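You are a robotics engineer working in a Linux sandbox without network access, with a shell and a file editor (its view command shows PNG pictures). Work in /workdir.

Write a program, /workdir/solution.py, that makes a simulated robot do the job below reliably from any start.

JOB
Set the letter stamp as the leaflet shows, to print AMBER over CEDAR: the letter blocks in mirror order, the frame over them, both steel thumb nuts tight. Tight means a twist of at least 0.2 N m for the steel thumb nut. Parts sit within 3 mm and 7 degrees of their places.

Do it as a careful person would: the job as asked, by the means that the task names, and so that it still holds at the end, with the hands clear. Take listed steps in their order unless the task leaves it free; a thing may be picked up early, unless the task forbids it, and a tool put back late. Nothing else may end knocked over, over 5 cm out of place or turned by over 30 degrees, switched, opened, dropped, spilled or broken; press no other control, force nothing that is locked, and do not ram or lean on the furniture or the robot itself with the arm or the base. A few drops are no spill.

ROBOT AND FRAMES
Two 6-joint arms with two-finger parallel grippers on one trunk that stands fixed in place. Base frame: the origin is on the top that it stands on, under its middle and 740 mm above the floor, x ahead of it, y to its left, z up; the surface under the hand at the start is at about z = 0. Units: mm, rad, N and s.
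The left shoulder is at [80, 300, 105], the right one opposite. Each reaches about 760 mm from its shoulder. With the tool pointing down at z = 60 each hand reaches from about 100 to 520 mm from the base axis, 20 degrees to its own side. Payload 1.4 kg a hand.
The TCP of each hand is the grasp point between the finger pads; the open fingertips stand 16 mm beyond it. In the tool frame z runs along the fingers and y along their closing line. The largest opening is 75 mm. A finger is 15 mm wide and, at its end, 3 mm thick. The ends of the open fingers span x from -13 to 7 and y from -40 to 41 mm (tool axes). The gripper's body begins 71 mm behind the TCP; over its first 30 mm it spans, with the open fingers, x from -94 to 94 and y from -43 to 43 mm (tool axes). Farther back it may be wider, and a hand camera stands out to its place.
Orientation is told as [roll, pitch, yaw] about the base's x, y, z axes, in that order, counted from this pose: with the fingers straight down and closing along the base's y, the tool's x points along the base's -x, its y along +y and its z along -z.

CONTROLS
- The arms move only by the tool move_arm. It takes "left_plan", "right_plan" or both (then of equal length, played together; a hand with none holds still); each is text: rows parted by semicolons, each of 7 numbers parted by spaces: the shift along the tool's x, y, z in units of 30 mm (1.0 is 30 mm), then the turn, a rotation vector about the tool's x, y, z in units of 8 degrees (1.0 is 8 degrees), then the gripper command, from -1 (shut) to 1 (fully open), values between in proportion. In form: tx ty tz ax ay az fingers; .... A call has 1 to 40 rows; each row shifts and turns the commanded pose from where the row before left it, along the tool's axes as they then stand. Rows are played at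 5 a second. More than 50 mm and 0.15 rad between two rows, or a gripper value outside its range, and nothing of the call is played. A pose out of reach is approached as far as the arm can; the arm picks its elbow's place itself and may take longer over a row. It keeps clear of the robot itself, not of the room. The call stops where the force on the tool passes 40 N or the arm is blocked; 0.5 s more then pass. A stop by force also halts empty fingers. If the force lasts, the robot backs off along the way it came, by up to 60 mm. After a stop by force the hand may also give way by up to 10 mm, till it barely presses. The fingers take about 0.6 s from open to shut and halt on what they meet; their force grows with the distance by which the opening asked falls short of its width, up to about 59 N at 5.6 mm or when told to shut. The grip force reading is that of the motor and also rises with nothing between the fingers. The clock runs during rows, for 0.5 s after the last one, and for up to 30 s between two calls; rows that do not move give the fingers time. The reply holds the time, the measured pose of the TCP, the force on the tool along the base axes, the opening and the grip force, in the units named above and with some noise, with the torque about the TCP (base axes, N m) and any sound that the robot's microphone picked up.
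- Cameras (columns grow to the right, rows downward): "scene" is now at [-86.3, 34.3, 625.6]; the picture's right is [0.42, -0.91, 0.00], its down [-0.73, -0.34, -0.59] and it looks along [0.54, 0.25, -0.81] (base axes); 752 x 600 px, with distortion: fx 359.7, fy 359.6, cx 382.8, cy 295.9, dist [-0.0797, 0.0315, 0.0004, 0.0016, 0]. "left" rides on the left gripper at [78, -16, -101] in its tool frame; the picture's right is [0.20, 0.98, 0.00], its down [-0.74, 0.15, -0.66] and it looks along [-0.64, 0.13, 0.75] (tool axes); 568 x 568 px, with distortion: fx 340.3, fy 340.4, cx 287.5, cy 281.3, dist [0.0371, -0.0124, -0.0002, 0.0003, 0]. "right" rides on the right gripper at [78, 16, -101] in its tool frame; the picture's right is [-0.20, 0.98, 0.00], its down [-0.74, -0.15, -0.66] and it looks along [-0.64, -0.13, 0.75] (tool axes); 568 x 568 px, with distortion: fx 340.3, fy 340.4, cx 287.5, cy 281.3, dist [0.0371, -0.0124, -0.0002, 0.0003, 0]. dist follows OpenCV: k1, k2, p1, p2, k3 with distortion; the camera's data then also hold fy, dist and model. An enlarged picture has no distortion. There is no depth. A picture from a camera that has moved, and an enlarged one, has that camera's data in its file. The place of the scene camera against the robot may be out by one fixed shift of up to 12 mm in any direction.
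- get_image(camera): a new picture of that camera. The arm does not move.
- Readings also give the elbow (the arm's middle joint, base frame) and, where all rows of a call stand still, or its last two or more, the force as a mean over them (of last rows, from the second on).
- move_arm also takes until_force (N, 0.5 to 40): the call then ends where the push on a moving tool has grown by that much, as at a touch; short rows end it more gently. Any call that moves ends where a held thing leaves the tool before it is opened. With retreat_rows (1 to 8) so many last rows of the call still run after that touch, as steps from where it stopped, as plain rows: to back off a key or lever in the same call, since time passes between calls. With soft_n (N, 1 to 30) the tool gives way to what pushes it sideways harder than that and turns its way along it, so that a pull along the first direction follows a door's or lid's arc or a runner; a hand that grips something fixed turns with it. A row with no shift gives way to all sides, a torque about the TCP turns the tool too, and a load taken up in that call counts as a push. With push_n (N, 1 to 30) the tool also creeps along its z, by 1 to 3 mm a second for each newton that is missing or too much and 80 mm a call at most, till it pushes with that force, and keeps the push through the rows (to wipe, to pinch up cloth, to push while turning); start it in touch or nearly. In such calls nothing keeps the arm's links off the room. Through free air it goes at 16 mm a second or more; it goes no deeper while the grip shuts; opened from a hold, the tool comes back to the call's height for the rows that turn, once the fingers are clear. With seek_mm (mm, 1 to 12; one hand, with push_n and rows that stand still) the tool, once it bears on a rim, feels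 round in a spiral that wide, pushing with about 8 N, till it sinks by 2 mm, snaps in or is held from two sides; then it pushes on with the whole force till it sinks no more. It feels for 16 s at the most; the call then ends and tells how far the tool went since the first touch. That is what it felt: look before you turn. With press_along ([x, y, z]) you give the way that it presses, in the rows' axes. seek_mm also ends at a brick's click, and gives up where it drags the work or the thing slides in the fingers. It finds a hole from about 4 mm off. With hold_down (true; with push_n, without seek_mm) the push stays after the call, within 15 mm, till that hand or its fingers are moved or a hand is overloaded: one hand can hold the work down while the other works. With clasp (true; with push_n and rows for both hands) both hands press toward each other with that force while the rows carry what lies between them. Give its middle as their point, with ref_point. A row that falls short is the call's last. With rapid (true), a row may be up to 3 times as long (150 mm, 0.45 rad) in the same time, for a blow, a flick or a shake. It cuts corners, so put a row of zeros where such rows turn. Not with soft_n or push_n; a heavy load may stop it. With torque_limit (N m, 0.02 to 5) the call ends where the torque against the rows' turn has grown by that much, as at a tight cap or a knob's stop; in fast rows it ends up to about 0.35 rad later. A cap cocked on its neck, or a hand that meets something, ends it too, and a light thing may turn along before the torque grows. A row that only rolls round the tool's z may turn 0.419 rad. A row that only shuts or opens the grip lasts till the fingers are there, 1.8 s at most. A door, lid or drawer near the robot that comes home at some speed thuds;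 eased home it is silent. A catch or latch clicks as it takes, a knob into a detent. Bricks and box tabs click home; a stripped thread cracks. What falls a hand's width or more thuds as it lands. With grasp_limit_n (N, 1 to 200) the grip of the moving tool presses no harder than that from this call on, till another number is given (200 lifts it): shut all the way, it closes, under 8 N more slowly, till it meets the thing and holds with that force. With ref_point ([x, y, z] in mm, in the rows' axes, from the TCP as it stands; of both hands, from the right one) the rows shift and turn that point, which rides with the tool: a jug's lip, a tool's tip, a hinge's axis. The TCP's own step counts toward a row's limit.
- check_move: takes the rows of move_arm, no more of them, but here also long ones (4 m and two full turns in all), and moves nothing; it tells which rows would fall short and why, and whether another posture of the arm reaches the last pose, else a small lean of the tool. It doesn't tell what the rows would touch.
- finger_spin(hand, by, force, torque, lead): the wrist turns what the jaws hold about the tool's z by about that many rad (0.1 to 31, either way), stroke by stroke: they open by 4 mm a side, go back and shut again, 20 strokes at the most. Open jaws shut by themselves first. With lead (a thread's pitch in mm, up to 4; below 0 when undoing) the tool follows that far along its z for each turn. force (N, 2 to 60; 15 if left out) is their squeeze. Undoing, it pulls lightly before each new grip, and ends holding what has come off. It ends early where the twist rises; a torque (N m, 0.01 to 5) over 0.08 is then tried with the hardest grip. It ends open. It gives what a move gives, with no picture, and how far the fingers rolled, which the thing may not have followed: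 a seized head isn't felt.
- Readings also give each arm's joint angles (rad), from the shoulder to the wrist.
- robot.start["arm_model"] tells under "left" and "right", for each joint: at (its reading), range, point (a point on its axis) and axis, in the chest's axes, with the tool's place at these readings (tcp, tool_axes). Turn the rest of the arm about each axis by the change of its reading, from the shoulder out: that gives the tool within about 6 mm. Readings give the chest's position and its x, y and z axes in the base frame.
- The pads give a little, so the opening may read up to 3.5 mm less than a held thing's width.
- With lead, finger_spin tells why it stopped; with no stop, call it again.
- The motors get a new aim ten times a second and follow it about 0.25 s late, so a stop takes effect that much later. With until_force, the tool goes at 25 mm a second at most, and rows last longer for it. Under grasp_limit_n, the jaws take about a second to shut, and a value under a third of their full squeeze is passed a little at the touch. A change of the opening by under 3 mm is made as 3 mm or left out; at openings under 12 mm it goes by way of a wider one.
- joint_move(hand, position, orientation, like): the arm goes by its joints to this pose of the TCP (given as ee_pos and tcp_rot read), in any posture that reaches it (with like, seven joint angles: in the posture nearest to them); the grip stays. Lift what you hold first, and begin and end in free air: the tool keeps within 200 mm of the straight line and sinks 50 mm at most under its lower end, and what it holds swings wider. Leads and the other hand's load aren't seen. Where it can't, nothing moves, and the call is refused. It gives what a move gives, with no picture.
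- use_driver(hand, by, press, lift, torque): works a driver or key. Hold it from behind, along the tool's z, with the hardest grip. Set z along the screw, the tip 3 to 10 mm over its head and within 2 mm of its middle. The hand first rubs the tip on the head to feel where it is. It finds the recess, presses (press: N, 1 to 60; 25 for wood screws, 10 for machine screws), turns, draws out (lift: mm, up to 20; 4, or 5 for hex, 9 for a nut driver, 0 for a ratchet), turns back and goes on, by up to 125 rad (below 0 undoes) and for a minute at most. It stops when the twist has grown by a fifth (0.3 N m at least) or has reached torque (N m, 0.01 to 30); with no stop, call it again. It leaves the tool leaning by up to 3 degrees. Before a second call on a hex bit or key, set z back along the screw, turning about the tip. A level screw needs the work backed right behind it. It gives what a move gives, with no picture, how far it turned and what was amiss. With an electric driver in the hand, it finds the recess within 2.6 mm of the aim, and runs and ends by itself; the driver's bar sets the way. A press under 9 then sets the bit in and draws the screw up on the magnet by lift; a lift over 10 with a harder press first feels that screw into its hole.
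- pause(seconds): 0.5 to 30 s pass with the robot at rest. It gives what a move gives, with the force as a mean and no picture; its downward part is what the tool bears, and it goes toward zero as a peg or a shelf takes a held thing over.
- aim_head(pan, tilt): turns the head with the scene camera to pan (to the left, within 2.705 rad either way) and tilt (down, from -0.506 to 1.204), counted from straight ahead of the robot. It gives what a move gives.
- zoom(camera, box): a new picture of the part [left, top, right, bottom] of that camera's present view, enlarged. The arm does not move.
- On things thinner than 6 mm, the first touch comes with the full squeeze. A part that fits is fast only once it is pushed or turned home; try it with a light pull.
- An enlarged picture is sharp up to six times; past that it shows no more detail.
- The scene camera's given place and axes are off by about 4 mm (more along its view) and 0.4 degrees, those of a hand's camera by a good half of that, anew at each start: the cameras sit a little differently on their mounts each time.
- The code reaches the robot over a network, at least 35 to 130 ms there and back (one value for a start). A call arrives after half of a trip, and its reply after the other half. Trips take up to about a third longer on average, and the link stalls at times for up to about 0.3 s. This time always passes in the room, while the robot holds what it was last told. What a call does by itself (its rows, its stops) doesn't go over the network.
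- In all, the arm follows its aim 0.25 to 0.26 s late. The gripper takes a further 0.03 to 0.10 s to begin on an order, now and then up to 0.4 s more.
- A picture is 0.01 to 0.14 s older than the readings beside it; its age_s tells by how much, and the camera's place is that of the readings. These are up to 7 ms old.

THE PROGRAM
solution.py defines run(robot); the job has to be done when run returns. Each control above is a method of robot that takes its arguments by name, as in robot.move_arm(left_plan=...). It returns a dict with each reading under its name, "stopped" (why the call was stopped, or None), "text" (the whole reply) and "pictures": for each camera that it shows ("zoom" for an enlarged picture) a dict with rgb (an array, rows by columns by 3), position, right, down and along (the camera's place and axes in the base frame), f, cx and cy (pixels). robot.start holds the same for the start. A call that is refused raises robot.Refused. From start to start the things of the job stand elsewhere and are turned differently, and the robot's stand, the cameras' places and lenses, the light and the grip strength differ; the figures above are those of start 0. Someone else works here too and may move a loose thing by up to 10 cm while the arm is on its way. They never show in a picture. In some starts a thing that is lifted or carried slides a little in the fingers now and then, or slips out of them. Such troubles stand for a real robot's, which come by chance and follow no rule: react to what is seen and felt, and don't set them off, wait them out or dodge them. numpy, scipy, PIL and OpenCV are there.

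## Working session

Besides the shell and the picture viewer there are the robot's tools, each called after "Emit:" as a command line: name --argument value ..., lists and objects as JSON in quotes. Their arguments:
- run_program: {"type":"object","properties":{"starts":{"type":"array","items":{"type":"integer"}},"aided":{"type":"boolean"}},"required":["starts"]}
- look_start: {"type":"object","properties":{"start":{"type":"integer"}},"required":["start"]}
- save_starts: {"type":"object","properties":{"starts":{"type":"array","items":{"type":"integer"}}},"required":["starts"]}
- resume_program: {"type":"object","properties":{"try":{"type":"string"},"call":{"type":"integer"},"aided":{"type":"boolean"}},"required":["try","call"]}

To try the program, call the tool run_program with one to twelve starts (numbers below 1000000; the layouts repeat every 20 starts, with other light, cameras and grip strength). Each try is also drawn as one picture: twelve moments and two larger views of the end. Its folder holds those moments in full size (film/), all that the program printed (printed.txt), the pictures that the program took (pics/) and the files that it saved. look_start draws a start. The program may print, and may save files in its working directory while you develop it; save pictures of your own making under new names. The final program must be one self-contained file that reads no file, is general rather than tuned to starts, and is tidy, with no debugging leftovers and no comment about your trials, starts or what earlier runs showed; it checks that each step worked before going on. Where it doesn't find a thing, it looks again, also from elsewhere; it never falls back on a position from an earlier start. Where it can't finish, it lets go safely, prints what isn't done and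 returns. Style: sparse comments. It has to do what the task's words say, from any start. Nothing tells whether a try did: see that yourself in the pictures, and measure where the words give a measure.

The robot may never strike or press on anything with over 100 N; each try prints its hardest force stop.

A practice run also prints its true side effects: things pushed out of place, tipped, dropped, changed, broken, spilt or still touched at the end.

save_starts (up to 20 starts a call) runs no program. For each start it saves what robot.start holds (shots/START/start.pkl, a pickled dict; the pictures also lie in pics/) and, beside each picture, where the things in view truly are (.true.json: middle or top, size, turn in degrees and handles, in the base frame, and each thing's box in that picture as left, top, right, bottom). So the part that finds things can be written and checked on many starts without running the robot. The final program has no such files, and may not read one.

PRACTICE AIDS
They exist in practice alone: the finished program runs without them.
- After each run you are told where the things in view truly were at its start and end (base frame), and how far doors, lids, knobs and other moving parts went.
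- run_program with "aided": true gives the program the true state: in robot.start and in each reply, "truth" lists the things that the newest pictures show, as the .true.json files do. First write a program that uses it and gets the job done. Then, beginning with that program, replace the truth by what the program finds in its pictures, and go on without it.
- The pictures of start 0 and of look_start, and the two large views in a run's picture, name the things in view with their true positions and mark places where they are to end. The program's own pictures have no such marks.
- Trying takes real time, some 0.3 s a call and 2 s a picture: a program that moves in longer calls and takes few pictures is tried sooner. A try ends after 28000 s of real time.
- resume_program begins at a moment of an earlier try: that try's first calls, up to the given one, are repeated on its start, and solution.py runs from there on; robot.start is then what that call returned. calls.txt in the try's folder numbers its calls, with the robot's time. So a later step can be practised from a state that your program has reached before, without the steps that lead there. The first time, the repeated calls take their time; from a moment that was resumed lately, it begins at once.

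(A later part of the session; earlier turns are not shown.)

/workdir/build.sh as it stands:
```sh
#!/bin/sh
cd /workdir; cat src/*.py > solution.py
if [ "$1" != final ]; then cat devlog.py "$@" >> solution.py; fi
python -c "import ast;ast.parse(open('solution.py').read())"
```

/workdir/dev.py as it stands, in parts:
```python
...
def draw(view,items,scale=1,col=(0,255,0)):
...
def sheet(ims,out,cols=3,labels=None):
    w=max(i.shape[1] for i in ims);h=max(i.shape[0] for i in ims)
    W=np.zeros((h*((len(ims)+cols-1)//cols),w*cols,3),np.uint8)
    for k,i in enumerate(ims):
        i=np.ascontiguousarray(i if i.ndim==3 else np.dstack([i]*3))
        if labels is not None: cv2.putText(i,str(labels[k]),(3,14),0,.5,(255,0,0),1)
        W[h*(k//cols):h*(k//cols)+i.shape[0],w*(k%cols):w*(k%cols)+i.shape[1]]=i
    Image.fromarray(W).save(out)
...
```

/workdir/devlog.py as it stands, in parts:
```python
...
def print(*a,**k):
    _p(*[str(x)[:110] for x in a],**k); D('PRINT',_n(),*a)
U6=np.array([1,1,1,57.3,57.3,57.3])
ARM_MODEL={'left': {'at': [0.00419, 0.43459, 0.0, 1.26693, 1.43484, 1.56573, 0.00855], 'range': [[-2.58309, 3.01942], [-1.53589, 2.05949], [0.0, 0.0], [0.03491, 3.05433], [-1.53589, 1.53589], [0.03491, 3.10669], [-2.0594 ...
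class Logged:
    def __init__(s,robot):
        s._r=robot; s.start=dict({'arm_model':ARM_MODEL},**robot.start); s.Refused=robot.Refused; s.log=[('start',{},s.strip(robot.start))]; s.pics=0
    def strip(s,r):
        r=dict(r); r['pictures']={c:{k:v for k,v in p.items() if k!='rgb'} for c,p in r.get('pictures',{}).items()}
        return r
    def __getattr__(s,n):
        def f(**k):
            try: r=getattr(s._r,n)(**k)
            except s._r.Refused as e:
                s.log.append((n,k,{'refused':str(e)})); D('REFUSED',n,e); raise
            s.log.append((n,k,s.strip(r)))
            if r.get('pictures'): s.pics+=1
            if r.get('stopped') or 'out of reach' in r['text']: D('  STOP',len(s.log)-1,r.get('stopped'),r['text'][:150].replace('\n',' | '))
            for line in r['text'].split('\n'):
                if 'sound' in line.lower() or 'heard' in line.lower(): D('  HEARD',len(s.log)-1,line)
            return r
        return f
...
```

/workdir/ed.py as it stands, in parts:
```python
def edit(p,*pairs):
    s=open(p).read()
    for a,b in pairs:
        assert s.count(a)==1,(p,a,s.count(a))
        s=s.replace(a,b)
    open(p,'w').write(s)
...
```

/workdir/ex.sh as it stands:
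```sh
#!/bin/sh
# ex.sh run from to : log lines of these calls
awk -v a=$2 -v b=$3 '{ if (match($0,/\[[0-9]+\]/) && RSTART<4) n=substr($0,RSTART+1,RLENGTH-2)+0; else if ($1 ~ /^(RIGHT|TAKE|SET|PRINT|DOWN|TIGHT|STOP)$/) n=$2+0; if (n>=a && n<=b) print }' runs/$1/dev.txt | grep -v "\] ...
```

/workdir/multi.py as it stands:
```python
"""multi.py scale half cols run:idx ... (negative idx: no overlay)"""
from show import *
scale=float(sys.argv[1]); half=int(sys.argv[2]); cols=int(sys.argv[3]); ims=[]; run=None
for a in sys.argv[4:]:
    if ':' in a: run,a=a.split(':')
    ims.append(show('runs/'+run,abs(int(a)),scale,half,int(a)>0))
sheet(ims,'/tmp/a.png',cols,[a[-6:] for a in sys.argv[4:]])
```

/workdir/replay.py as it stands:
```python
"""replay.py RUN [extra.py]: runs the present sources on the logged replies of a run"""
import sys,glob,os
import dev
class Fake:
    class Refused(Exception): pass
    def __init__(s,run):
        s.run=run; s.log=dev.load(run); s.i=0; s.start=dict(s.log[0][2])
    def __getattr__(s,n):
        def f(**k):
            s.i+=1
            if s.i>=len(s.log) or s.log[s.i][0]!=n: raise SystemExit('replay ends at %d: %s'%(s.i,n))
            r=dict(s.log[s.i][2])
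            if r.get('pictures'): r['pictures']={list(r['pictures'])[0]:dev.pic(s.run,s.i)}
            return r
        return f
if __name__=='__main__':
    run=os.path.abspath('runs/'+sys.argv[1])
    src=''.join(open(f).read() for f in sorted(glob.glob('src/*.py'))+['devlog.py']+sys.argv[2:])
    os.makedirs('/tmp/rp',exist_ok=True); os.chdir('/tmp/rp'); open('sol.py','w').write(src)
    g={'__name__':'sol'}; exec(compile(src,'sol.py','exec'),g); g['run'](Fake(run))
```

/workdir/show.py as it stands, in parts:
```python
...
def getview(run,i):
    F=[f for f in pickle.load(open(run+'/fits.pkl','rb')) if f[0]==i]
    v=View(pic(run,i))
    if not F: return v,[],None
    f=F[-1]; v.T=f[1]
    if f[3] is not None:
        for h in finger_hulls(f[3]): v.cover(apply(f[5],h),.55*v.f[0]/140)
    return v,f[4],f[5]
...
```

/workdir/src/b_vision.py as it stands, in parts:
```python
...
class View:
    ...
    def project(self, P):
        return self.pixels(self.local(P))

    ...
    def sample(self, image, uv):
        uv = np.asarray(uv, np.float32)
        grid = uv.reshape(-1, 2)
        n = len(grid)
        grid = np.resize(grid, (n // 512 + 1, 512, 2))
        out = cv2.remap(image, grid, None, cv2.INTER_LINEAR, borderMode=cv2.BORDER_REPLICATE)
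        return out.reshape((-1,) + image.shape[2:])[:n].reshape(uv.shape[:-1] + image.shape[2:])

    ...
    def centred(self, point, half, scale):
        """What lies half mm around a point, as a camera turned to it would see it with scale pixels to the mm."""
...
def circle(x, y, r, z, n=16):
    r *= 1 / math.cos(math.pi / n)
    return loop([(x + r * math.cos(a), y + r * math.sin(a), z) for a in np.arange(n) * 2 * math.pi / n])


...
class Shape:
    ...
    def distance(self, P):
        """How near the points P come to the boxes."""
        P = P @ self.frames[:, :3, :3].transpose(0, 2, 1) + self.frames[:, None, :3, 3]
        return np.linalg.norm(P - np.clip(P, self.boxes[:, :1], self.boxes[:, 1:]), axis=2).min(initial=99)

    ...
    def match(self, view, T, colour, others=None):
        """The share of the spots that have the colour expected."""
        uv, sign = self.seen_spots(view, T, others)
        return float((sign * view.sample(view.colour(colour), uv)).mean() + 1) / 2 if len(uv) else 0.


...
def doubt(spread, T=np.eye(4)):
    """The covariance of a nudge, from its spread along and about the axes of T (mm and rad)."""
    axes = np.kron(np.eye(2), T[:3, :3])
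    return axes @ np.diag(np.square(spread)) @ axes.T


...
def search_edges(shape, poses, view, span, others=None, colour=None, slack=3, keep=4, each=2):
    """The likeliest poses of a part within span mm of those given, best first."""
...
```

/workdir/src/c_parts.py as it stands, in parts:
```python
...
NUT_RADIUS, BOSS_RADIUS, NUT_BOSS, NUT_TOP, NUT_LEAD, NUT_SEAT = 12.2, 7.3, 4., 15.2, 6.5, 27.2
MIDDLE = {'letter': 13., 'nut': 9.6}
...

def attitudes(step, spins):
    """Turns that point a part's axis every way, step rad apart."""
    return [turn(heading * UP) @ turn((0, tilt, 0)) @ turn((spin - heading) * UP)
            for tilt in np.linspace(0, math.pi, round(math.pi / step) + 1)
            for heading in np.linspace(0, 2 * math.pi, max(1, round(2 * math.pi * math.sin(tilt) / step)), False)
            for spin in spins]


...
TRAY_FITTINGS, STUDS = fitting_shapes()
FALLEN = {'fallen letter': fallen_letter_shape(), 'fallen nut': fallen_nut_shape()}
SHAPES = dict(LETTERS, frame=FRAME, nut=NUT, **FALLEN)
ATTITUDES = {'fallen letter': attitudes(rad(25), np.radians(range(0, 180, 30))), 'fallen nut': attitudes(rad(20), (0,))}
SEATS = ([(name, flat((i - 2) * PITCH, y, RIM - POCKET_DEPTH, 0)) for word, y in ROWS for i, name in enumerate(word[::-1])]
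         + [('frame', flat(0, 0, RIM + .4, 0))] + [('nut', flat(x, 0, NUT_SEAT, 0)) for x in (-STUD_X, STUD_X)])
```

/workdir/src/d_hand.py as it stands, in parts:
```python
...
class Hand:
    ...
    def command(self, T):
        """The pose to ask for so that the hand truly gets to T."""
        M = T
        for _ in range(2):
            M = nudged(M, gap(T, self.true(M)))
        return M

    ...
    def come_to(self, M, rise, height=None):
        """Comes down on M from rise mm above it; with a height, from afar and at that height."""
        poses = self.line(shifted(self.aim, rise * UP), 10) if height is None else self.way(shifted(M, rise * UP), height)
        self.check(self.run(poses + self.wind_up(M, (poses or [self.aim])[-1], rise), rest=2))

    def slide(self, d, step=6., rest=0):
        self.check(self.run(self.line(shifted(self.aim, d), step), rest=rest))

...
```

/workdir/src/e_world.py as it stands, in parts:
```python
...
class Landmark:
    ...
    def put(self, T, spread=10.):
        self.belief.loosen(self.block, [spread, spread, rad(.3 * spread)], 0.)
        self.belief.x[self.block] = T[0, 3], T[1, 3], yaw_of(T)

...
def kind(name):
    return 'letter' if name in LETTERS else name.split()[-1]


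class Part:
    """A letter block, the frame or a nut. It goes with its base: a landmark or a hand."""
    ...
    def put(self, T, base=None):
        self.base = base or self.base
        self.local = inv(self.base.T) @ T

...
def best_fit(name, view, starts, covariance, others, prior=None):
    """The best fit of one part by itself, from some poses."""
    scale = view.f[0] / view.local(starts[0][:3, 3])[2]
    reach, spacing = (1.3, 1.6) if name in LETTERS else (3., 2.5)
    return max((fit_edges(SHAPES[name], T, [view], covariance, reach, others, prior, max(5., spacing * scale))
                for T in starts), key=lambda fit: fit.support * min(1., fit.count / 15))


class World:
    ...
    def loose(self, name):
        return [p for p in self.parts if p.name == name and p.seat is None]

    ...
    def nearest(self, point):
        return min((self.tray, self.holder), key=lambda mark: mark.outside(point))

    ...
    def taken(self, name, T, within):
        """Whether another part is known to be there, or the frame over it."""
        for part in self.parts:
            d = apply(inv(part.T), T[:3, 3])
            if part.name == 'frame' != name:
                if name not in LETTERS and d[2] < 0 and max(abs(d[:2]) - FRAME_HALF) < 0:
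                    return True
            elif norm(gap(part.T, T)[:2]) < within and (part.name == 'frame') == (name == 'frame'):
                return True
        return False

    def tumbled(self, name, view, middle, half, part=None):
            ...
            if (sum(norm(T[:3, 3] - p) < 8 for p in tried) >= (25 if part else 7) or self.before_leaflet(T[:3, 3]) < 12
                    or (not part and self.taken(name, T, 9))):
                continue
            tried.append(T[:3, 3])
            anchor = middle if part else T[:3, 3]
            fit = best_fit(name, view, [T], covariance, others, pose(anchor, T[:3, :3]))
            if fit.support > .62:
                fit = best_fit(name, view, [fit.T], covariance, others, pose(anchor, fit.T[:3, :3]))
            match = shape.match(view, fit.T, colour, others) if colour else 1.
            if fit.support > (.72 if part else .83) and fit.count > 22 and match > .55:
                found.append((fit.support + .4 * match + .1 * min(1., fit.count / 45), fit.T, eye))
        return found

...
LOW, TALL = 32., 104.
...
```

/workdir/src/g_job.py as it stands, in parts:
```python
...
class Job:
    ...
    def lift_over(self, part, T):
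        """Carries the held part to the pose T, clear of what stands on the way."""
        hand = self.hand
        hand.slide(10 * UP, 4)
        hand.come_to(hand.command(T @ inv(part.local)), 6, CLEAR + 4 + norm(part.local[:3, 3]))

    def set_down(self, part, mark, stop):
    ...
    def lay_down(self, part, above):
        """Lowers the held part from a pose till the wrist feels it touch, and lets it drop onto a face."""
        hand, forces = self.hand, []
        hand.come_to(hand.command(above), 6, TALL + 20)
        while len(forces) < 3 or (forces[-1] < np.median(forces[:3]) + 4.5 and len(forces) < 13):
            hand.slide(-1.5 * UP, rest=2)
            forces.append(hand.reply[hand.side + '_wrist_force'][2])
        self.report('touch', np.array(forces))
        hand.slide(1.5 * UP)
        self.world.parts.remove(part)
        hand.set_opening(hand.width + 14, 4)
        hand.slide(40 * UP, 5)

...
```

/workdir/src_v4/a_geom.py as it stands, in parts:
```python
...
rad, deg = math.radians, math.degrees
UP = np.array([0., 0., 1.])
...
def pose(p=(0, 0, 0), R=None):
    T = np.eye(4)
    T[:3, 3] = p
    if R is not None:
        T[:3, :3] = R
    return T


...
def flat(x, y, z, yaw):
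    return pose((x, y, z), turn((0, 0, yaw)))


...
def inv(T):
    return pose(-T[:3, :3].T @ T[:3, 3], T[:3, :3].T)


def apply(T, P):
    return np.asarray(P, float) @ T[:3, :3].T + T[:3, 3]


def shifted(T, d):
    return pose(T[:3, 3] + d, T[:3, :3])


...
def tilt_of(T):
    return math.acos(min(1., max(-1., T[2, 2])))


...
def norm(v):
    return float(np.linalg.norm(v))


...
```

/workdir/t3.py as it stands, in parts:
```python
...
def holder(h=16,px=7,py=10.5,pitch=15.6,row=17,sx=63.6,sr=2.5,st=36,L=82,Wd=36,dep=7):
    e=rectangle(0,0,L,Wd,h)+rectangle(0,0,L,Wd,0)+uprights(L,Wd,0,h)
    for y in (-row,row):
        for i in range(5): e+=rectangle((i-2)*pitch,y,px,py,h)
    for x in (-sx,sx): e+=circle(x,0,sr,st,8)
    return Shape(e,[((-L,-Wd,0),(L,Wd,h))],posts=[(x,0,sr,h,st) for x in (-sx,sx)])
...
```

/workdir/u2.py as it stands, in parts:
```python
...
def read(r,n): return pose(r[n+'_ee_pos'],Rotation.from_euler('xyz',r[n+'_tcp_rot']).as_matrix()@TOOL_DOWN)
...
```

View /tmp/a.png

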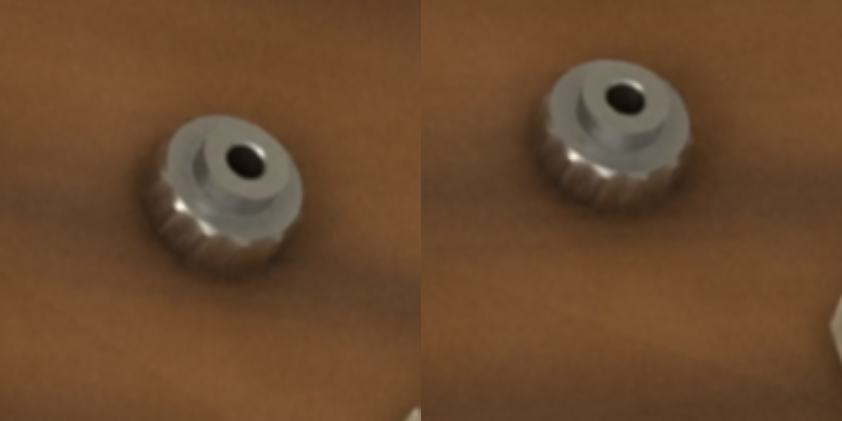

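```bash
cd /workdir && cat > /tmp/z2.py <<'EOF'
exec(open('show.py').read().split("if __name__")[0])
ims=[]
shape=FALLEN['fallen nut']
for run,i,p in (('029_start37',23,(391.6,-217,12)),('027_start37',445,(391.6,-217,12))):
    v,parts,_=getview('runs/'+run,i)
    p=np.array(p); eye=v.T[:3,3]
    near=v.centred(p,50,1.5)
    res=[]
    for T in search_edges(shape,[pose(p,R) for R in ATTITUDES['fallen nut']],near,30,None,None,2,300,1):
        ray=(T[:3,3]-eye)/norm(T[:3,3]-eye)
        T=shifted(T,ray*(6.2-apply(T,shape.edges)[...,2].min())/ray[2])
        cov=doubt((2,2,.5,.2,.2,.2))
        f=best_fit('fallen nut',v,[T],cov,None,pose(T[:3,3],T[:3,:3]))
        f=best_fit('fallen nut',v,[f.T],cov,None,pose(T[:3,3],f.T[:3,:3]))
        res.append((f.support,f.count,round(deg(tilt_of(T))),round(deg(tilt_of(f.T))),f.T,len(res)))
    res.sort(key=lambda r:-r[0])
    for r in res[:8]: print('%.2f'%r[0],r[1:4],r[4][:3,3],r[5])
    up=[r for r in res if r[3]>160][:1]
    for r in up: print('up %.2f'%r[0],r[1:4],r[4][:3,3],r[5])
    for r in res[:1]+up:
        c=v.centred(r[4][:3,3],22,9); c.rgb*=1.2
        ims.append(draw(c,[(shape,r[4],None)]))
sheet(ims,'/tmp/a.png',2)
EOF
python /tmp/z2.py
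```

```text
0.85 (71, 40, 42) [ 391.51 -216.96   18.37] 7
0.84 (111, 160, 179) [ 392.6  -217.49   15.64] 4
0.84 (110, 160, 179) [ 392.38 -217.46   15.81] 27
0.84 (76, 40, 41) [ 391.36 -217.17   18.42] 22
0.84 (110, 160, 179) [ 392.57 -217.45   15.69] 12
0.83 (111, 160, 178) [ 392.37 -217.45   15.81] 14
0.83 (109, 160, 179) [ 392.46 -217.47   15.74] 25
0.82 (111, 160, 178) [ 392.46 -217.6    15.69] 17
up 0.84 (111, 160, 179) [ 392.6  -217.49   15.64] 4
0.83 (72, 61, 40) [ 402.27 -213.78   19.74] 9
0.82 (107, 159, 177) [ 404.24 -214.56   15.77] 14
0.82 (108, 179, 178) [ 407.16 -216.02   11.97] 8
0.81 (110, 159, 178) [ 404.34 -214.77   15.64] 5
0.81 (107, 161, 177) [ 404.21 -214.65   15.7 ] 40
0.80 (109, 160, 177) [ 404.09 -214.98   15.61] 24
0.80 (78, 41, 32) [ 402.78 -212.67   18.53] 26
0.80 (109, 159, 178) [ 404.09 -214.67   15.8 ] 28
up 0.82 (107, 159, 177) [ 404.24 -214.56   15.77] 14
```

View /tmp/a.png

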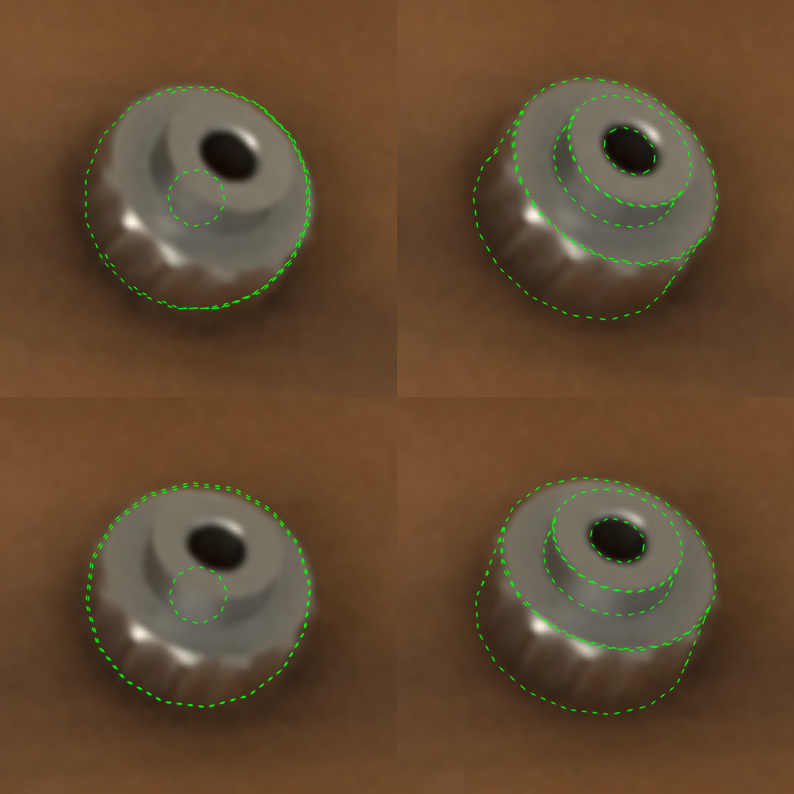

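```bash
cd /workdir && cat > /tmp/e1.py <<'EOF'
from ed import *
edit('src/c_parts.py',
("""def attitudes(step, spins):""",
'''def bore(view, T):
    """How plainly the bore of a fallen nut shows as a dark spot, up to 1."""
    eye = apply(inv(T), view.T[:3, 3])
    z = (NUT_TOP if eye[2] > 0 else 0) - MIDDLE['nut']
    rings = np.array([circle(0, 0, r, z, 8) for r in (1.2, 5)])[:, :, 0]
    inner, outer = np.median(view.sample(view.grey, view.project(apply(T, rings))), axis=1)
    return float(np.clip((outer - inner) / .35, 0, 1)) if abs(eye[2]) > .3 * norm(eye) else .8


def attitudes(step, spins):'''))
edit('src/e_world.py',
("match = shape.match(view, fit.T, colour, others) if colour else 1.","match = shape.match(view, fit.T, colour, others) if colour else bore(view, fit.T)"),
('''        """Whether another part is known to be there, or the frame over it."""
''','''        """Whether another part is known to be there, or the frame over it; a nut on a stud is not loose."""
        if kind(name) == 'nut' and STUDS.distance(apply(inv(self.holder.T), T[None, :3, 3]) * (1, 1, 0)) < 6:
            return True
'''))
edit('src/g_job.py',
("""        hand.come_to(hand.command(above), 6, TALL + 20)
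""","""        hand.slide(10 * UP, 4)
        hand.come_to(hand.command(above), 6, TALL + 20)
"""))
EOF
PYTHONPATH=. python /tmp/e1.py && grep -n "survey" runs/027_start37/dev.txt | tail -3 | cut -c1-700; grep -n "TIGHT\|SET.*nut\|PRINT" runs/027_start37/dev.txt | cut -c1-150; sed -n 436,442p runs/027_start37/calls.txt | cut -c1-100
```

```text
578:  survey R(182.8,-142.9,12.0,152) E(169.0,-135.5,12.0,152) B(155.3,-128.1,12.0,152) M(141.5,-120.7,12.0,152) A(127.7,-113.4,12.0,152) R(198.9,-112.9,12.0,152) A(185.1,-105.5,12.0,152) D(171.4,-98.1,12.0,152) E(157.6,-90.7,12.0,152) C(143.8,-83.3,12.0,152) frame(163.3,-113.1,21.4,152) nut(219.7,-143.4,28.4,152) nut(106.9,-82.9,27.2,152) L(345.1,-47.3,6.2,-85) P(351.9,-131.1,6.2,-86) K(341.8,-5.4,6.2,-85) T(362.0,-256.6,6.2,-86) holder(163.3,-113.1,0.0,152) tray(406.8,-126.1,0.0,-85)
762:  survey R(187.6,-142.4,12.0,151) E(173.9,-134.9,12.0,151) B(160.2,-127.4,12.0,151) M(146.5,-119.9,12.0,151) A(132.8,-112.4,12.0,151) R(204.0,-112.5,12.0,151) A(190.3,-105.0,12.0,151) D(176.6,-97.5,12.0,151) E(162.8,-90.0,12.0,151) C(149.1,-82.5,12.0,151) frame(168.4,-112.4,21.4,151) nut(224.5,-143.1,28.5,151) L(350.7,-47.8,6.2,-86) P(357.1,-131.5,6.2,-86) K(347.5,-5.9,6.2,-86) T(366.5,-257.2,6.2,-86) nut(113.2,-81.4,21.0,0) holder(168.4,-112.4,0.0,151) tray(412.1,-127.1,0.0,-86)
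802:  survey R(183.8,-143.0,12.0,151) E(170.1,-135.5,12.0,151) B(156.3,-128.1,12.0,151) M(142.6,-120.6,12.0,151) A(128.9,-113.1,12.0,151) R(200.1,-113.1,12.0,151) A(186.3,-105.6,12.0,151) D(172.6,-98.1,12.0,151) E(158.9,-90.7,12.0,151) C(145.1,-83.2,12.0,151) frame(164.5,-113.1,21.4,151) nut(220.7,-143.7,27.9,151) nut(108.2,-82.5,27.2,151) P(352.8,-131.6,6.2,-86) K(343.0,-5.8,6.2,-85) L(346.3,-47.7,6.2,-86) T(362.5,-257.1,6.2,-86) holder(164.5,-113.1,0.0,151) tray(407.9,-126.7,0.0,-85)
322:SET 325 nut
376:TIGHT 424
387:PRINT 434 Looking again: the right hand stopped: stopped in row 9 (right hand): the held thing left the tool; the commanded pose is now the measur
411:PRINT 452 Looking again: the nut is not where it was
474:PRINT 504 Looking again: the nut does not sit in its place
517:PRINT 539 Looking again: the nut does not sit in its place
560:PRINT 574 Looking again: the nut does not sit in its place
743:PRINT 870 Looking again: the nut does not get tight
784:PRINT 904 Looking again: the nut does not sit in its place
803:PRINT 916 Looking again: no hand has room to turn the nut
804:PRINT 916 Not done: a nut is not tight
436 937.5 s move_arm
437 938.3 s move_arm
438 944.4 s move_arm
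439 945.5 s aim_head
440 946.5 s pause
441 946.6 s get_image
442 947.0 s zoom
```

```bash
cd /workdir && cat > x6.py <<'EOF'

_init=Job.__init__
def _seed(self,robot):
    _init(self,robot); w=self.world
    w.holder.put(flat(163.3,-113.1,0,rad(152))); w.holder.known=w.oriented=True
    for seat in range(12): w.parts.append(Part(SEATS[seat][0],w.holder.T@SEATS[seat][1],w.holder,seat))
    self.tight={11}
Job.__init__=_seed
EOF
./build.sh x6.py
```

```text
(no output)
```

Emit:
resume_program --try "027_start37" --call 438 --aided true

```text
start 37: the program ran to its end; ended at 1767 s after 247 calls; force stops 0; side effects: none; picture: runs/030_start37/film.png
truly, at the start (base frame, mm): brass letter holder middle [146.0, -117.0, 21.0], turned 151.0 degrees; letter a middle [370.0, -6.0, 19.0], turned -85.0 degrees; letter a middle [373.0, -48.0, 19.0], turned -85.0 degrees; letter b middle [376.0, -90.0, 19.0], turned -85.0 degrees; letter c middle [380.0, -131.0, 19.0], turned -85.0 degrees; letter d middle [383.0, -173.0, 19.0], turned -85.0 degrees; letter e middle [386.0, -215.0, 19.0], turned -85.0 degrees; letter e middle [390.0, -257.0, 19.0], turned -85.0 degrees; letter m middle [333.0, -93.0, 19.0], turned -85.0 degrees; letter r middle [339.0, -177.0, 19.0], turned -85.0 degrees; letter r middle [343.0, -219.0, 19.0], turned -85.0 degrees; locking frame middle [433.0, -67.0, 21.0], turned -85.0 degrees; steel thumb nut middle [442.0, -185.0, 14.0], turned 95.0 degrees; steel thumb nut middle [447.0, -242.0, 14.0], turned 95.0 degrees; letter t middle [346.0, -261.0, 19.0], turned -85.0 degrees; long divider middle [398.0, 190.0, 29.0], turned -90.0 degrees
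truly, at the end (base frame, mm): brass letter holder middle [147.0, -116.0, 21.0], turned 151.0 degrees; letter a middle [169.0, -109.0, 25.0], turned 151.0 degrees; letter a middle [112.0, -117.0, 25.0], turned 152.0 degrees; letter b middle [139.0, -132.0, 25.0], turned 151.0 degrees; letter c middle [128.0, -86.0, 25.0], turned 152.0 degrees; letter d middle [155.0, -101.0, 25.0], turned 151.0 degrees; letter e middle [142.0, -94.0, 25.0], turned 152.0 degrees; letter e middle [152.0, -139.0, 25.0], turned 151.0 degrees; letter m middle [125.0, -124.0, 25.0], turned 151.0 degrees; letter r middle [166.0, -146.0, 25.0], turned 150.0 degrees; letter r middle [183.0, -116.0, 25.0], turned 151.0 degrees; locking frame middle [148.0, -117.0, 24.0], turned -28.0 degrees; steel thumb nut middle [203.0, -147.0, 35.0], turned 104.0 degrees; steel thumb nut middle [376.0, -147.0, 19.0], turned -152.0 degrees; mould pipe middle [253.0, -425.0, 50.0], turned -90.0 degrees; mould pipe middle [343.0, -425.0, 50.0], turned -90.0 degrees
Looking again: the fallen nut is not where it was
Looking again: a letter is not seen under the frame
Looking again: the tray is not where it was
Looking again: the fallen nut is not where it was
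Looking again: the tray is not where it was
Looking again: the tray is not where it was
Looking again: the tray is not where it was
Looking again: the tray is not where it was
Looking again: the tray is not where it was
Looking again: the tray is not where it was
Looking again: the tray is not where it was
Looking again: the nut is not where it was
Looking again: the fallen nut is not where it was
Not done: the nut is not in its place
calls 248 pics 117
```

```bash
cd /workdir && ./ex.sh 030_start37 0 110 160 | grep -v "seat 1[01]"
```

```text
fingers left True [0.94 1.43 2.06 -0. -0.01 -0.02]
fingers right True [-0.33 -0.04 0.87 -0.21 -0.03 0.13]
 [8] sight head tray [-4.25, -2.38, -2.13, 0.42, -0.43, -0.93]), 0.97, 212) 0.4
 [9] sight head holder [-12.48, -2.28, 5.81, -0.33, -0.21, 0.08]), 0.89, 553) 0.5
 [9] orient False 152.07218295942474
 [10] gather REBMARADECfnPLK {'nut': 1}
 [11] gather REBMARADECfnPLKT {'nut': 1}
 [12] gather REBMARADECfnPLKT {'nut': 1}
 [12] tumbled fallen nut 1.26 [170.37, -126.31, 34.16]), 89)
 survey R(171.4,-142.1,12.0,152) E(157.6,-134.8,12.0,152) B(143.8,-127.5,12.0,152) M(130.0,-120.2,12.0,152) A(116.2,-112.8,12.0,152) R(187.4,-112.0,12.0,152) A(
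 [14] sight left holder [7.07, 18.3 , -1.71, 4.65, 1.47, 0.17]), 0.87, 322) 1.2
 [14] orient True 152.0307013923266
RIGHT 14 fallen nut right cost 38.1 w 25.4 phi -65 pick [0.4 -0.05 -0.91] put [-0.69 0. -0.72] at [430. -180. 17.81] tilt 21
 [17] sight right holder [4.68, -21.35, 4.44, -4.15, 1.47, 4.65]), 0.84, 421) 9.6
 [19] sight right holder [-1.79, -1.44, -0.98, -0.22, 0.14, 0.07]), 0.77, 341) 0.7
 [19] tumbled fallen nut 1.25 [178.7 , -131.12, 38.43]), 119)
RIGHT 19 fallen nut left cost 44.7 w 25.4 phi -130 pick [-0.15 0.3 -0.94] put [-0.47 0. -0.88] at [370. -180. 19.35] tilt 102
TAKE 19 fallen nut left lean 130
 [23] sight left holder [0.51, -0.95, -1.99, -1.91, 0.41, -0.08]), 0.78, 423) 0.8
 [25] sight left holder [0.34, -1.12, -0.37, 0.12, -0.04, 0.13]), 0.81, 378) 0.5
 [25] find fallen nut [-0.58 1.48 -0.1 1.84 1.03 -1.22] 0.1
 [27] sight left holder [-0.01, 0. , 0.19, 0.03, 0.02, -0.02]), 0.82, 379) 0.6
 [27] find fallen nut [-6.42 1.9 0.21 0.51 -2.32 3.06] 0.1
 [29] sight left holder [0.1 , -0.58, -0.25, -0.56, -0.18, 0.09]), 0.81, 384) 0.7
PRINT 29 Looking again: the fallen nut is not where it was
 [38] sight head tray [-4.31, 7.51, 2.28, 0.18, -0.36, -0.15]), 0.98, 227) 0.2
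 [39] sight head holder [-1.71, 1.47, 1.76, 0.01, 0.27, -0.35]), 0.75, 537) 1.4
 [40] gather EMARADECfnPLK {'letter': 3, 'nut': 1}
 [41] gather EMARADECfnPLKnT {'letter': 2}
 [42] gather EMARADECfnPLKnTRB {}
 survey E(169.3,-139.3,12.0,152) M(141.7,-124.5,12.0,152) A(128.0,-117.1,12.0,152) R(199.1,-116.7,12.0,152) A(185.4,-109.3,12.0,152) D(171.6,-101.9,12.0,152) E(
PRINT 42 Looking again: a letter is not seen under the frame
 [46] sight head tray [-2.82, 0.26, -0.48, 0.16, -0.08, 0.05]), 0.98, 234) 0.2
 [47] sight head holder [-2.73, -2.44, -1.15, -0.36, 0.36, 0.33]), 0.86, 527) 0.4
 [48] gather REBMARADECfnLKP {'nut': 1, 'letter': 1}
 [49] gather REBMARADECfnLKPT {'nut': 1}
 [50] gather REBMARADECfnLKPT {'nut': 1}
 [50] tumbled fallen nut 1.25 [457.25, -9.3 , 19.31]), 98)
 survey R(181.6,-148.0,12.0,152) E(167.8,-140.7,12.0,152) B(154.0,-133.4,12.0,152) M(140.2,-126.1,12.0,152) A(126.4,-118.8,12.0,152) R(197.5,-117.9,12.0,152) A(
RIGHT 50 fallen nut right cost 54.4 w 25.4 phi 110 pick [0.17 0.41 -0.89] put [0.24 -0. -0.97] at [370. -90. 18.97] tilt 96
 [53] sight right tray None 0.3
PRINT 53 Looking again: the tray is not where it was
 [61] sight head tray [4.88, -1.34, 1.49, -0.01, -0.2 , 0.07]), 0.99, 198) 0.2
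 [62] sight head holder [4.16, -1.02, -1.54, -0.06, 0.12, -0.03]), 0.88, 589) 0.4
 [63] gather REBMARADECfnLPK {'nut': 1, 'letter': 1}
 [64] gather REBMARADECfnLPKT {'nut': 1}
 [65] gather REBMARADECfnLPKT {'nut': 1}
 [65] tumbled fallen nut 1.28 [469.2 , -120.7 , 19.59]), 78)
 [65] tumbled fallen nut 1.35 [404.29, -219.38, 15.53]), 178)
 survey R(184.1,-148.7,12.0,152) E(170.2,-141.4,12.0,152) B(156.4,-134.1,12.0,152) M(142.6,-126.8,12.0,152) A(128.8,-119.4,12.0,152) R(200.0,-118.6,12.0,152) A(
RIGHT 65 fallen nut right cost 48.0 w 25.4 phi -150 pick [0.48 0.03 -0.88] put [-0.69 0. -0.72] at [400. -210. 19.52] tilt 106
 [67] sight right tray [-3.62, 1.98, 0.65, -0.42, 0.26, 0.17]), 0.83, 188) 0.3
 [69] sight right tray [-0.23, 0.28, -0.3 , -0.06, 0.12, 0.06]), 0.99, 134) 0.1
 [69] tumbled fallen nut 1.31 [406.46, -220.02, 12.22]), 175)
RIGHT 69 fallen nut right cost 47.8 w 25.4 phi -150 pick [0.43 0. -0.9 ] put [-0.69 -0. -0.72] at [400. -150. 19.66] tilt 106
TAKE 69 fallen nut right lean 150
 [71] sight right tray [-0.33, 1.33, -1.06, 0. , 0.21, 0.08]), 0.99, 97) 0.1
 [71] find fallen nut [0.84 0.39 -0.23 0.35 -1.39 0.17] 0.1
 [73] sight right tray [-0.31, 0.1 , -0.16, -0.04, 0.09, -0.04]), 0.98, 101) 0.1
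 [73] find fallen nut [-0.13 0.02 -0.13 -0.15 -0.31 -0.24] 0.1
 [73] settled [0.09 0.54 -1.49 -0.23 -0.04 -0.03]
 [75] grip 24.8 True
 [76] sight right tray [-0.35, 1.39, -0.1 , -0.03, -0.01, 0.06]), 0.97, 96) 0.1
 [77] in_hand fallen nut standing [0.29 -0.18 -0.3 -0.02 2.3 -0.01] 0.81 81
DOWN 77 fallen nut slid 0.0
 [86] touch [0.1 1.3 2. 3.8 5.6 7.2]
 [97] sight head tray [-2.55, 1.38, 0.18, 0.07, 0.02, -0. ]), 0.98, 230) 0.1
 [98] sight head holder [-2.21, 0.65, -0.49, -0.12, 0.19, -0.03]), 0.89, 545) 0.4
 [99] gather REBMARADECfnPKL {'nut': 1, 'letter': 1}
 [100] gather REBMARADECfnPKLT {'nut': 1}
 [101] gather REBMARADECfnPKLT {'nut': 1}
 [101] tumbled fallen nut 1.26 [468.53, -117.91, 19.11]), 76)
 [101] tumbled fallen nut 1.29 [181.12, -129.92, 34.16]), 91)
 survey R(182.0,-146.4,12.0,152) E(168.2,-139.1,12.0,152) B(154.4,-131.8,12.0,152) M(140.5,-124.5,12.0,152) A(126.7,-117.1,12.0,152) R(197.9,-116.3,12.0,152) A(
RIGHT 101 fallen nut right cost 52.4 w 25.4 phi -105 pick [-0.24 0.31 -0.92] put [-0.24 0. -0.97] at [400. -150. 18.55] tilt 91
 [103] sight right holder [3.5 , -0.45, -0.17, 0.1 , -0.12, -0.08]), 0.82, 365) 0.7
 [105] sight right holder [0.29, 0.17, -0.01, -0.08, -0.01, -0. ]), 0.87, 331) 0.3
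 [105] tumbled fallen nut 1.3 [179.31, -129.32, 39.93]), 120)
RIGHT 105 fallen nut right cost 40.2 w 25.4 phi 110 pick [-0.19 0.32 -0.93] put [0.24 -0. -0.97] at [370. -90. 19.11] tilt 96
TAKE 105 fallen nut right lean 110
 [107] sight right holder [-1.58, 0.22, -0. , -0.17, 0.32, -0.14]), 0.84, 329) 0.6
PRINT 107 Looking again: the fallen nut is not where it was
```

```bash
cd /workdir && python multi.py 1 0 2 030_start37:-99 -100 101 -76 && ./ex.sh 030_start37 108 260 130 | grep -v "seat 1[01]\|gather\|sight head\|survey"
```

```text
 [119] tumbled fallen nut 1.25 [467.86, -116.73, 19.64]), 77)
 [119] tumbled fallen nut 1.28 [468.15, -115.75, 18.89]), 74)
RIGHT 119 fallen nut right cost 30.1 w 25.4 phi -65 pick [0.06 0.62 -0.78] put [-0.69 0. -0.72] at [400. -150. 17.81] tilt 21
 [121] sight right tray None 0.2
PRINT 121 Looking again: the tray is not where it was
 [133] tumbled fallen nut 1.28 [470.89, -118.29, 19.58]), 78)
 [133] tumbled fallen nut 1.26 [434.61, -121.67, 19.12]), 78)
RIGHT 133 fallen nut right cost 33.8 w 25.4 phi -65 pick [0.19 0.39 -0.9 ] put [-0.69 0. -0.72] at [370. -210. 17.81] tilt 21
 [135] sight right tray None 0.2
PRINT 135 Looking again: the tray is not where it was
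 [147] tumbled fallen nut 1.27 [469.06, -117.5 , 19.2 ]), 77)
RIGHT 147 fallen nut right cost 30.4 w 25.4 phi -65 pick [0.16 0.42 -0.89] put [-0.69 0. -0.72] at [400. -150. 17.81] tilt 21
 [149] sight right tray None 0.3
PRINT 149 Looking again: the tray is not where it was
 [161] tumbled fallen nut 1.27 [467.31, -115.78, 19.55]), 74)
RIGHT 161 fallen nut right cost 30.2 w 25.4 phi -65 pick [0.12 0.39 -0.91] put [-0.69 0. -0.72] at [370. -180. 17.81] tilt 21
 [163] sight right tray None 0.3
PRINT 163 Looking again: the tray is not where it was
 [176] tumbled fallen nut 1.3 [394.16, -147.33, 19.25]), 89)
RIGHT 176 fallen nut right cost 9.0 w 25.4 phi -60 pick [0.49 -0.04 -0.87] put [-0.69 -0. -0.72] at [400. -150. 17.46] tilt 16
 [179] sight right tray None 0.3
PRINT 179 Looking again: the tray is not where it was
 [191] tumbled fallen nut 1.27 [468.96, -117.34, 19.62]), 76)
 [191] tumbled fallen nut 1.31 [468.49, -115.7 , 18.95]), 105)
RIGHT 191 fallen nut right cost 49.7 w 25.4 phi -105 pick [0.02 -0.34 -0.94] put [-0.24 0. -0.97] at [370. -90. 18.63] tilt 91
 [193] sight right tray None 0.3
PRINT 193 Looking again: the tray is not where it was
 [205] tumbled fallen nut 1.26 [467.23, -117.47, 19.61]), 73)
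 [205] tumbled fallen nut 1.25 [468. , -116.34, 18.93]), 74)
RIGHT 205 fallen nut right cost 30.1 w 25.4 phi -65 pick [0.11 0.38 -0.92] put [-0.69 0. -0.72] at [400. -180. 17.81] tilt 21
 [207] sight right tray None 0.2
PRINT 207 Looking again: the tray is not where it was
 [222] sight right tray [-0.22, -1.52, 1.74, 0.21, -0.19, 0.1 ]), 0.87, 177) 0.2
TAKE 222 nut right lean 0
 [224] sight right tray [-0.09, 0.27, -0.22, 0.16, 0.11, 0.08]), 0.91, 107) 0.1
PRINT 224 Looking again: the nut is not where it was
 [236] tumbled fallen nut 1.25 [467.85, -118.16, 19.77]), 77)
RIGHT 236 fallen nut right cost 30.0 w 25.4 phi -65 pick [0.16 0.45 -0.88] put [-0.69 0. -0.72] at [430. -180. 17.82] tilt 21
 [238] sight right tray [1.79, 2.96, -0.7 , 0.66, -0.42, 0.19]), 0.79, 116) 0.2
 [240] sight right tray [0.36, 0.74, -0.39, 0.21, -0.14, 0.02]), 0.85, 101) 0.1
 [240] tumbled fallen nut 1.34 [472.28, -116.04, 15.13]), 106)
RIGHT 240 fallen nut right cost 46.8 w 25.4 phi -105 pick [0.03 -0.36 -0.93] put [-0.24 0. -0.97] at [370. -90. 18.55] tilt 91
TAKE 240 fallen nut right lean 105
 [243] sight right tray [0.69, 0.38, 0.23, 0.11, -0.08, -0.16]), 0.98, 37) 0.0
PRINT 243 Looking again: the fallen nut is not where it was
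PRINT 247 Not done: the nut is not in its place
```

View /tmp/a.png

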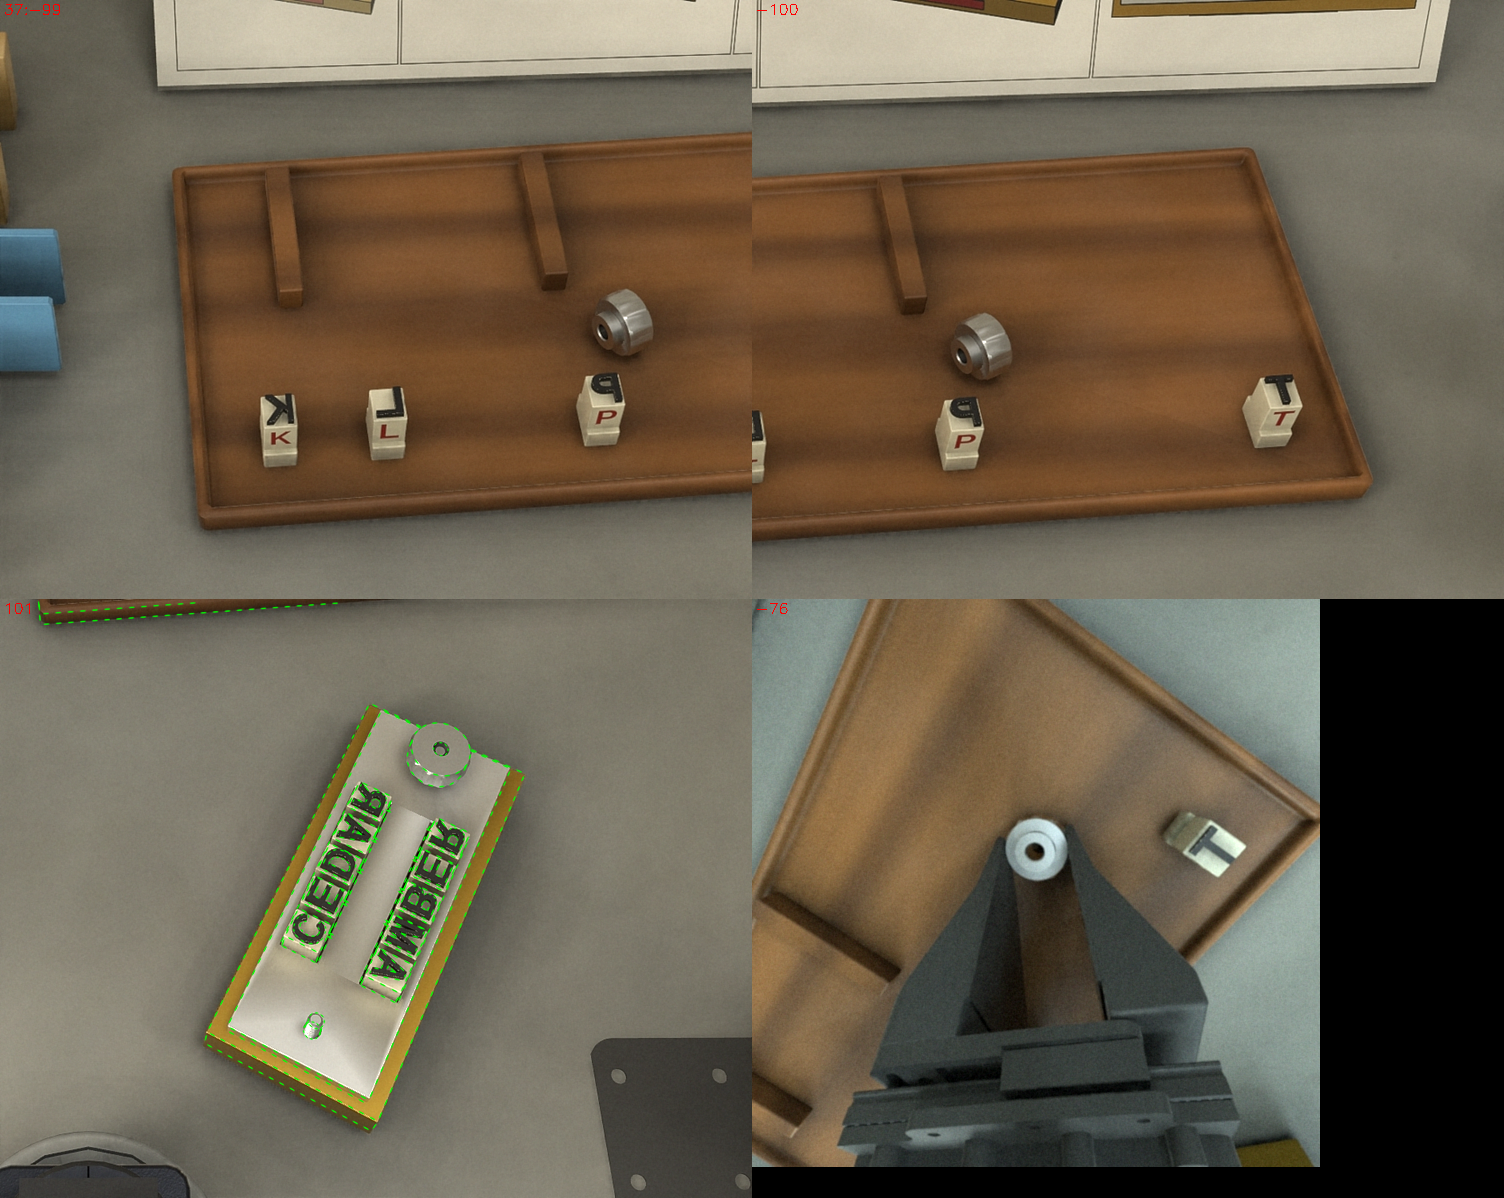

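```bash
cd /workdir && cat > bench.py <<'EOF'
"""offline worlds from logged fits"""
exec(open('show.py').read().split("if __name__")[0])
import time
from replay import Fake
_src=open('devlog.py').read(); exec(_src[_src.index('ARM_MODEL='):_src.index('class Logged')])
def world_at(run,i):
    f=Fake('runs/'+run); f.start=dict({'arm_model':ARM_MODEL},**f.start)
    w=World(f); v,parts,T=getview('runs/'+run,i); d=dict(parts)
    w.tray.put(d['tray'],.1); w.holder.put(d['holder'],.1); w.leaflet=w.tray.T@pose((0,100,0))
    for n,U in parts:
        if n in SHAPES and n not in FALLEN: w.parts.append(Part(n,U,w.nearest(U[:3,3])))
    return w,v
def distinct(found,d=9):
    best=[]
    for r in sorted(found,key=lambda r:-r[0]):
        if all(norm(r[1][:3,3]-b[1][:3,3])>d for b in best): best.append(r)
    return best
EOF
grep -h "TRUTH\|SURVEY" runs/028_*/dev.txt | cut -c1-600; for r in 028_start7 028_start13 028_start20 028_start28; do grep "gather" runs/$r/dev.txt | tail -40 | awk '{printf "%s ",$1}'; echo; done
```

```text
SURVEY 138
TRUTH [('letter b', [306.0, 23.0, 22.0], -72.0, 30), ('letter r', [352.0, -87.0, 13.0], 99.0, 90)]
SURVEY 171
SURVEY 203
SURVEY 137
TRUTH [('letter a', [402.0, 117.0, 15.0], -107.0, 100), ('letter c', [334.0, 92.0, 18.0], -123.0, 90), ('letter d', [337.0, 57.0, 15.0], -77.0, 100), ('letter e', [332.0, 36.0, 22.0], -82.0, 25), ('letter m', [352.0, 111.0, 13.0], 75.0, 90)]
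SURVEY 170
SURVEY 202
SURVEY 131
TRUTH [('letter a', [298.0, 222.0, 22.0], -94.0, 24), ('letter e', [294.0, 133.0, 22.0], -76.0, 23), ('steel thumb nut', [386.0, 37.0, 17.0], 86.0, 39)]
SURVEY 164
SURVEY 196
SURVEY 150
TRUTH [('letter b', [327.0, 86.0, 16.0], 4.0, 74), ('letter d', [329.0, 61.0, 19.0], 172.0, 135), ('letter e', [330.0, -6.0, 18.0], -81.0, 79), ('letter r', [355.0, -59.0, 13.0], 99.0, 90)]
SURVEY 183
SURVEY 215
[171] [172] [173] [174] [175] [176] [177] [178] [179] [180] [181] [182] [183] [189] [190] [191] [192] [193] [194] [195] [196] [197] [198] [199] [200] [201] [202] [203] [204] [205] [206] [207] [208] [209] [210] [211] [212] [213] [214] [215] 
[159] [160] [161] [162] [163] [164] [165] [166] [167] [168] [169] [170] [171] [177] [178] [179] [180] [181] [182] [183] [184] [185] [186] [187] [188] [189] [190] [191] [192] [193] [194] [195] [196] [197] [198] [199] [200] [201] [202] [203] 
[158] [159] [160] [161] [162] [163] [164] [165] [166] [167] [168] [169] [170] [176] [177] [178] [179] [180] [181] [182] [183] [184] [185] [186] [187] [188] [189] [190] [191] [192] [193] [194] [195] [196] [197] [198] [199] [200] [201] [202] 
[152] [153] [154] [155] [156] [157] [158] [159] [160] [161] [162] [163] [164] [170] [171] [172] [173] [174] [175] [176] [177] [178] [179] [180] [181] [182] [183] [184] [185] [186] [187] [188] [189] [190] [191] [192] [193] [194] [195] [196] 
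```

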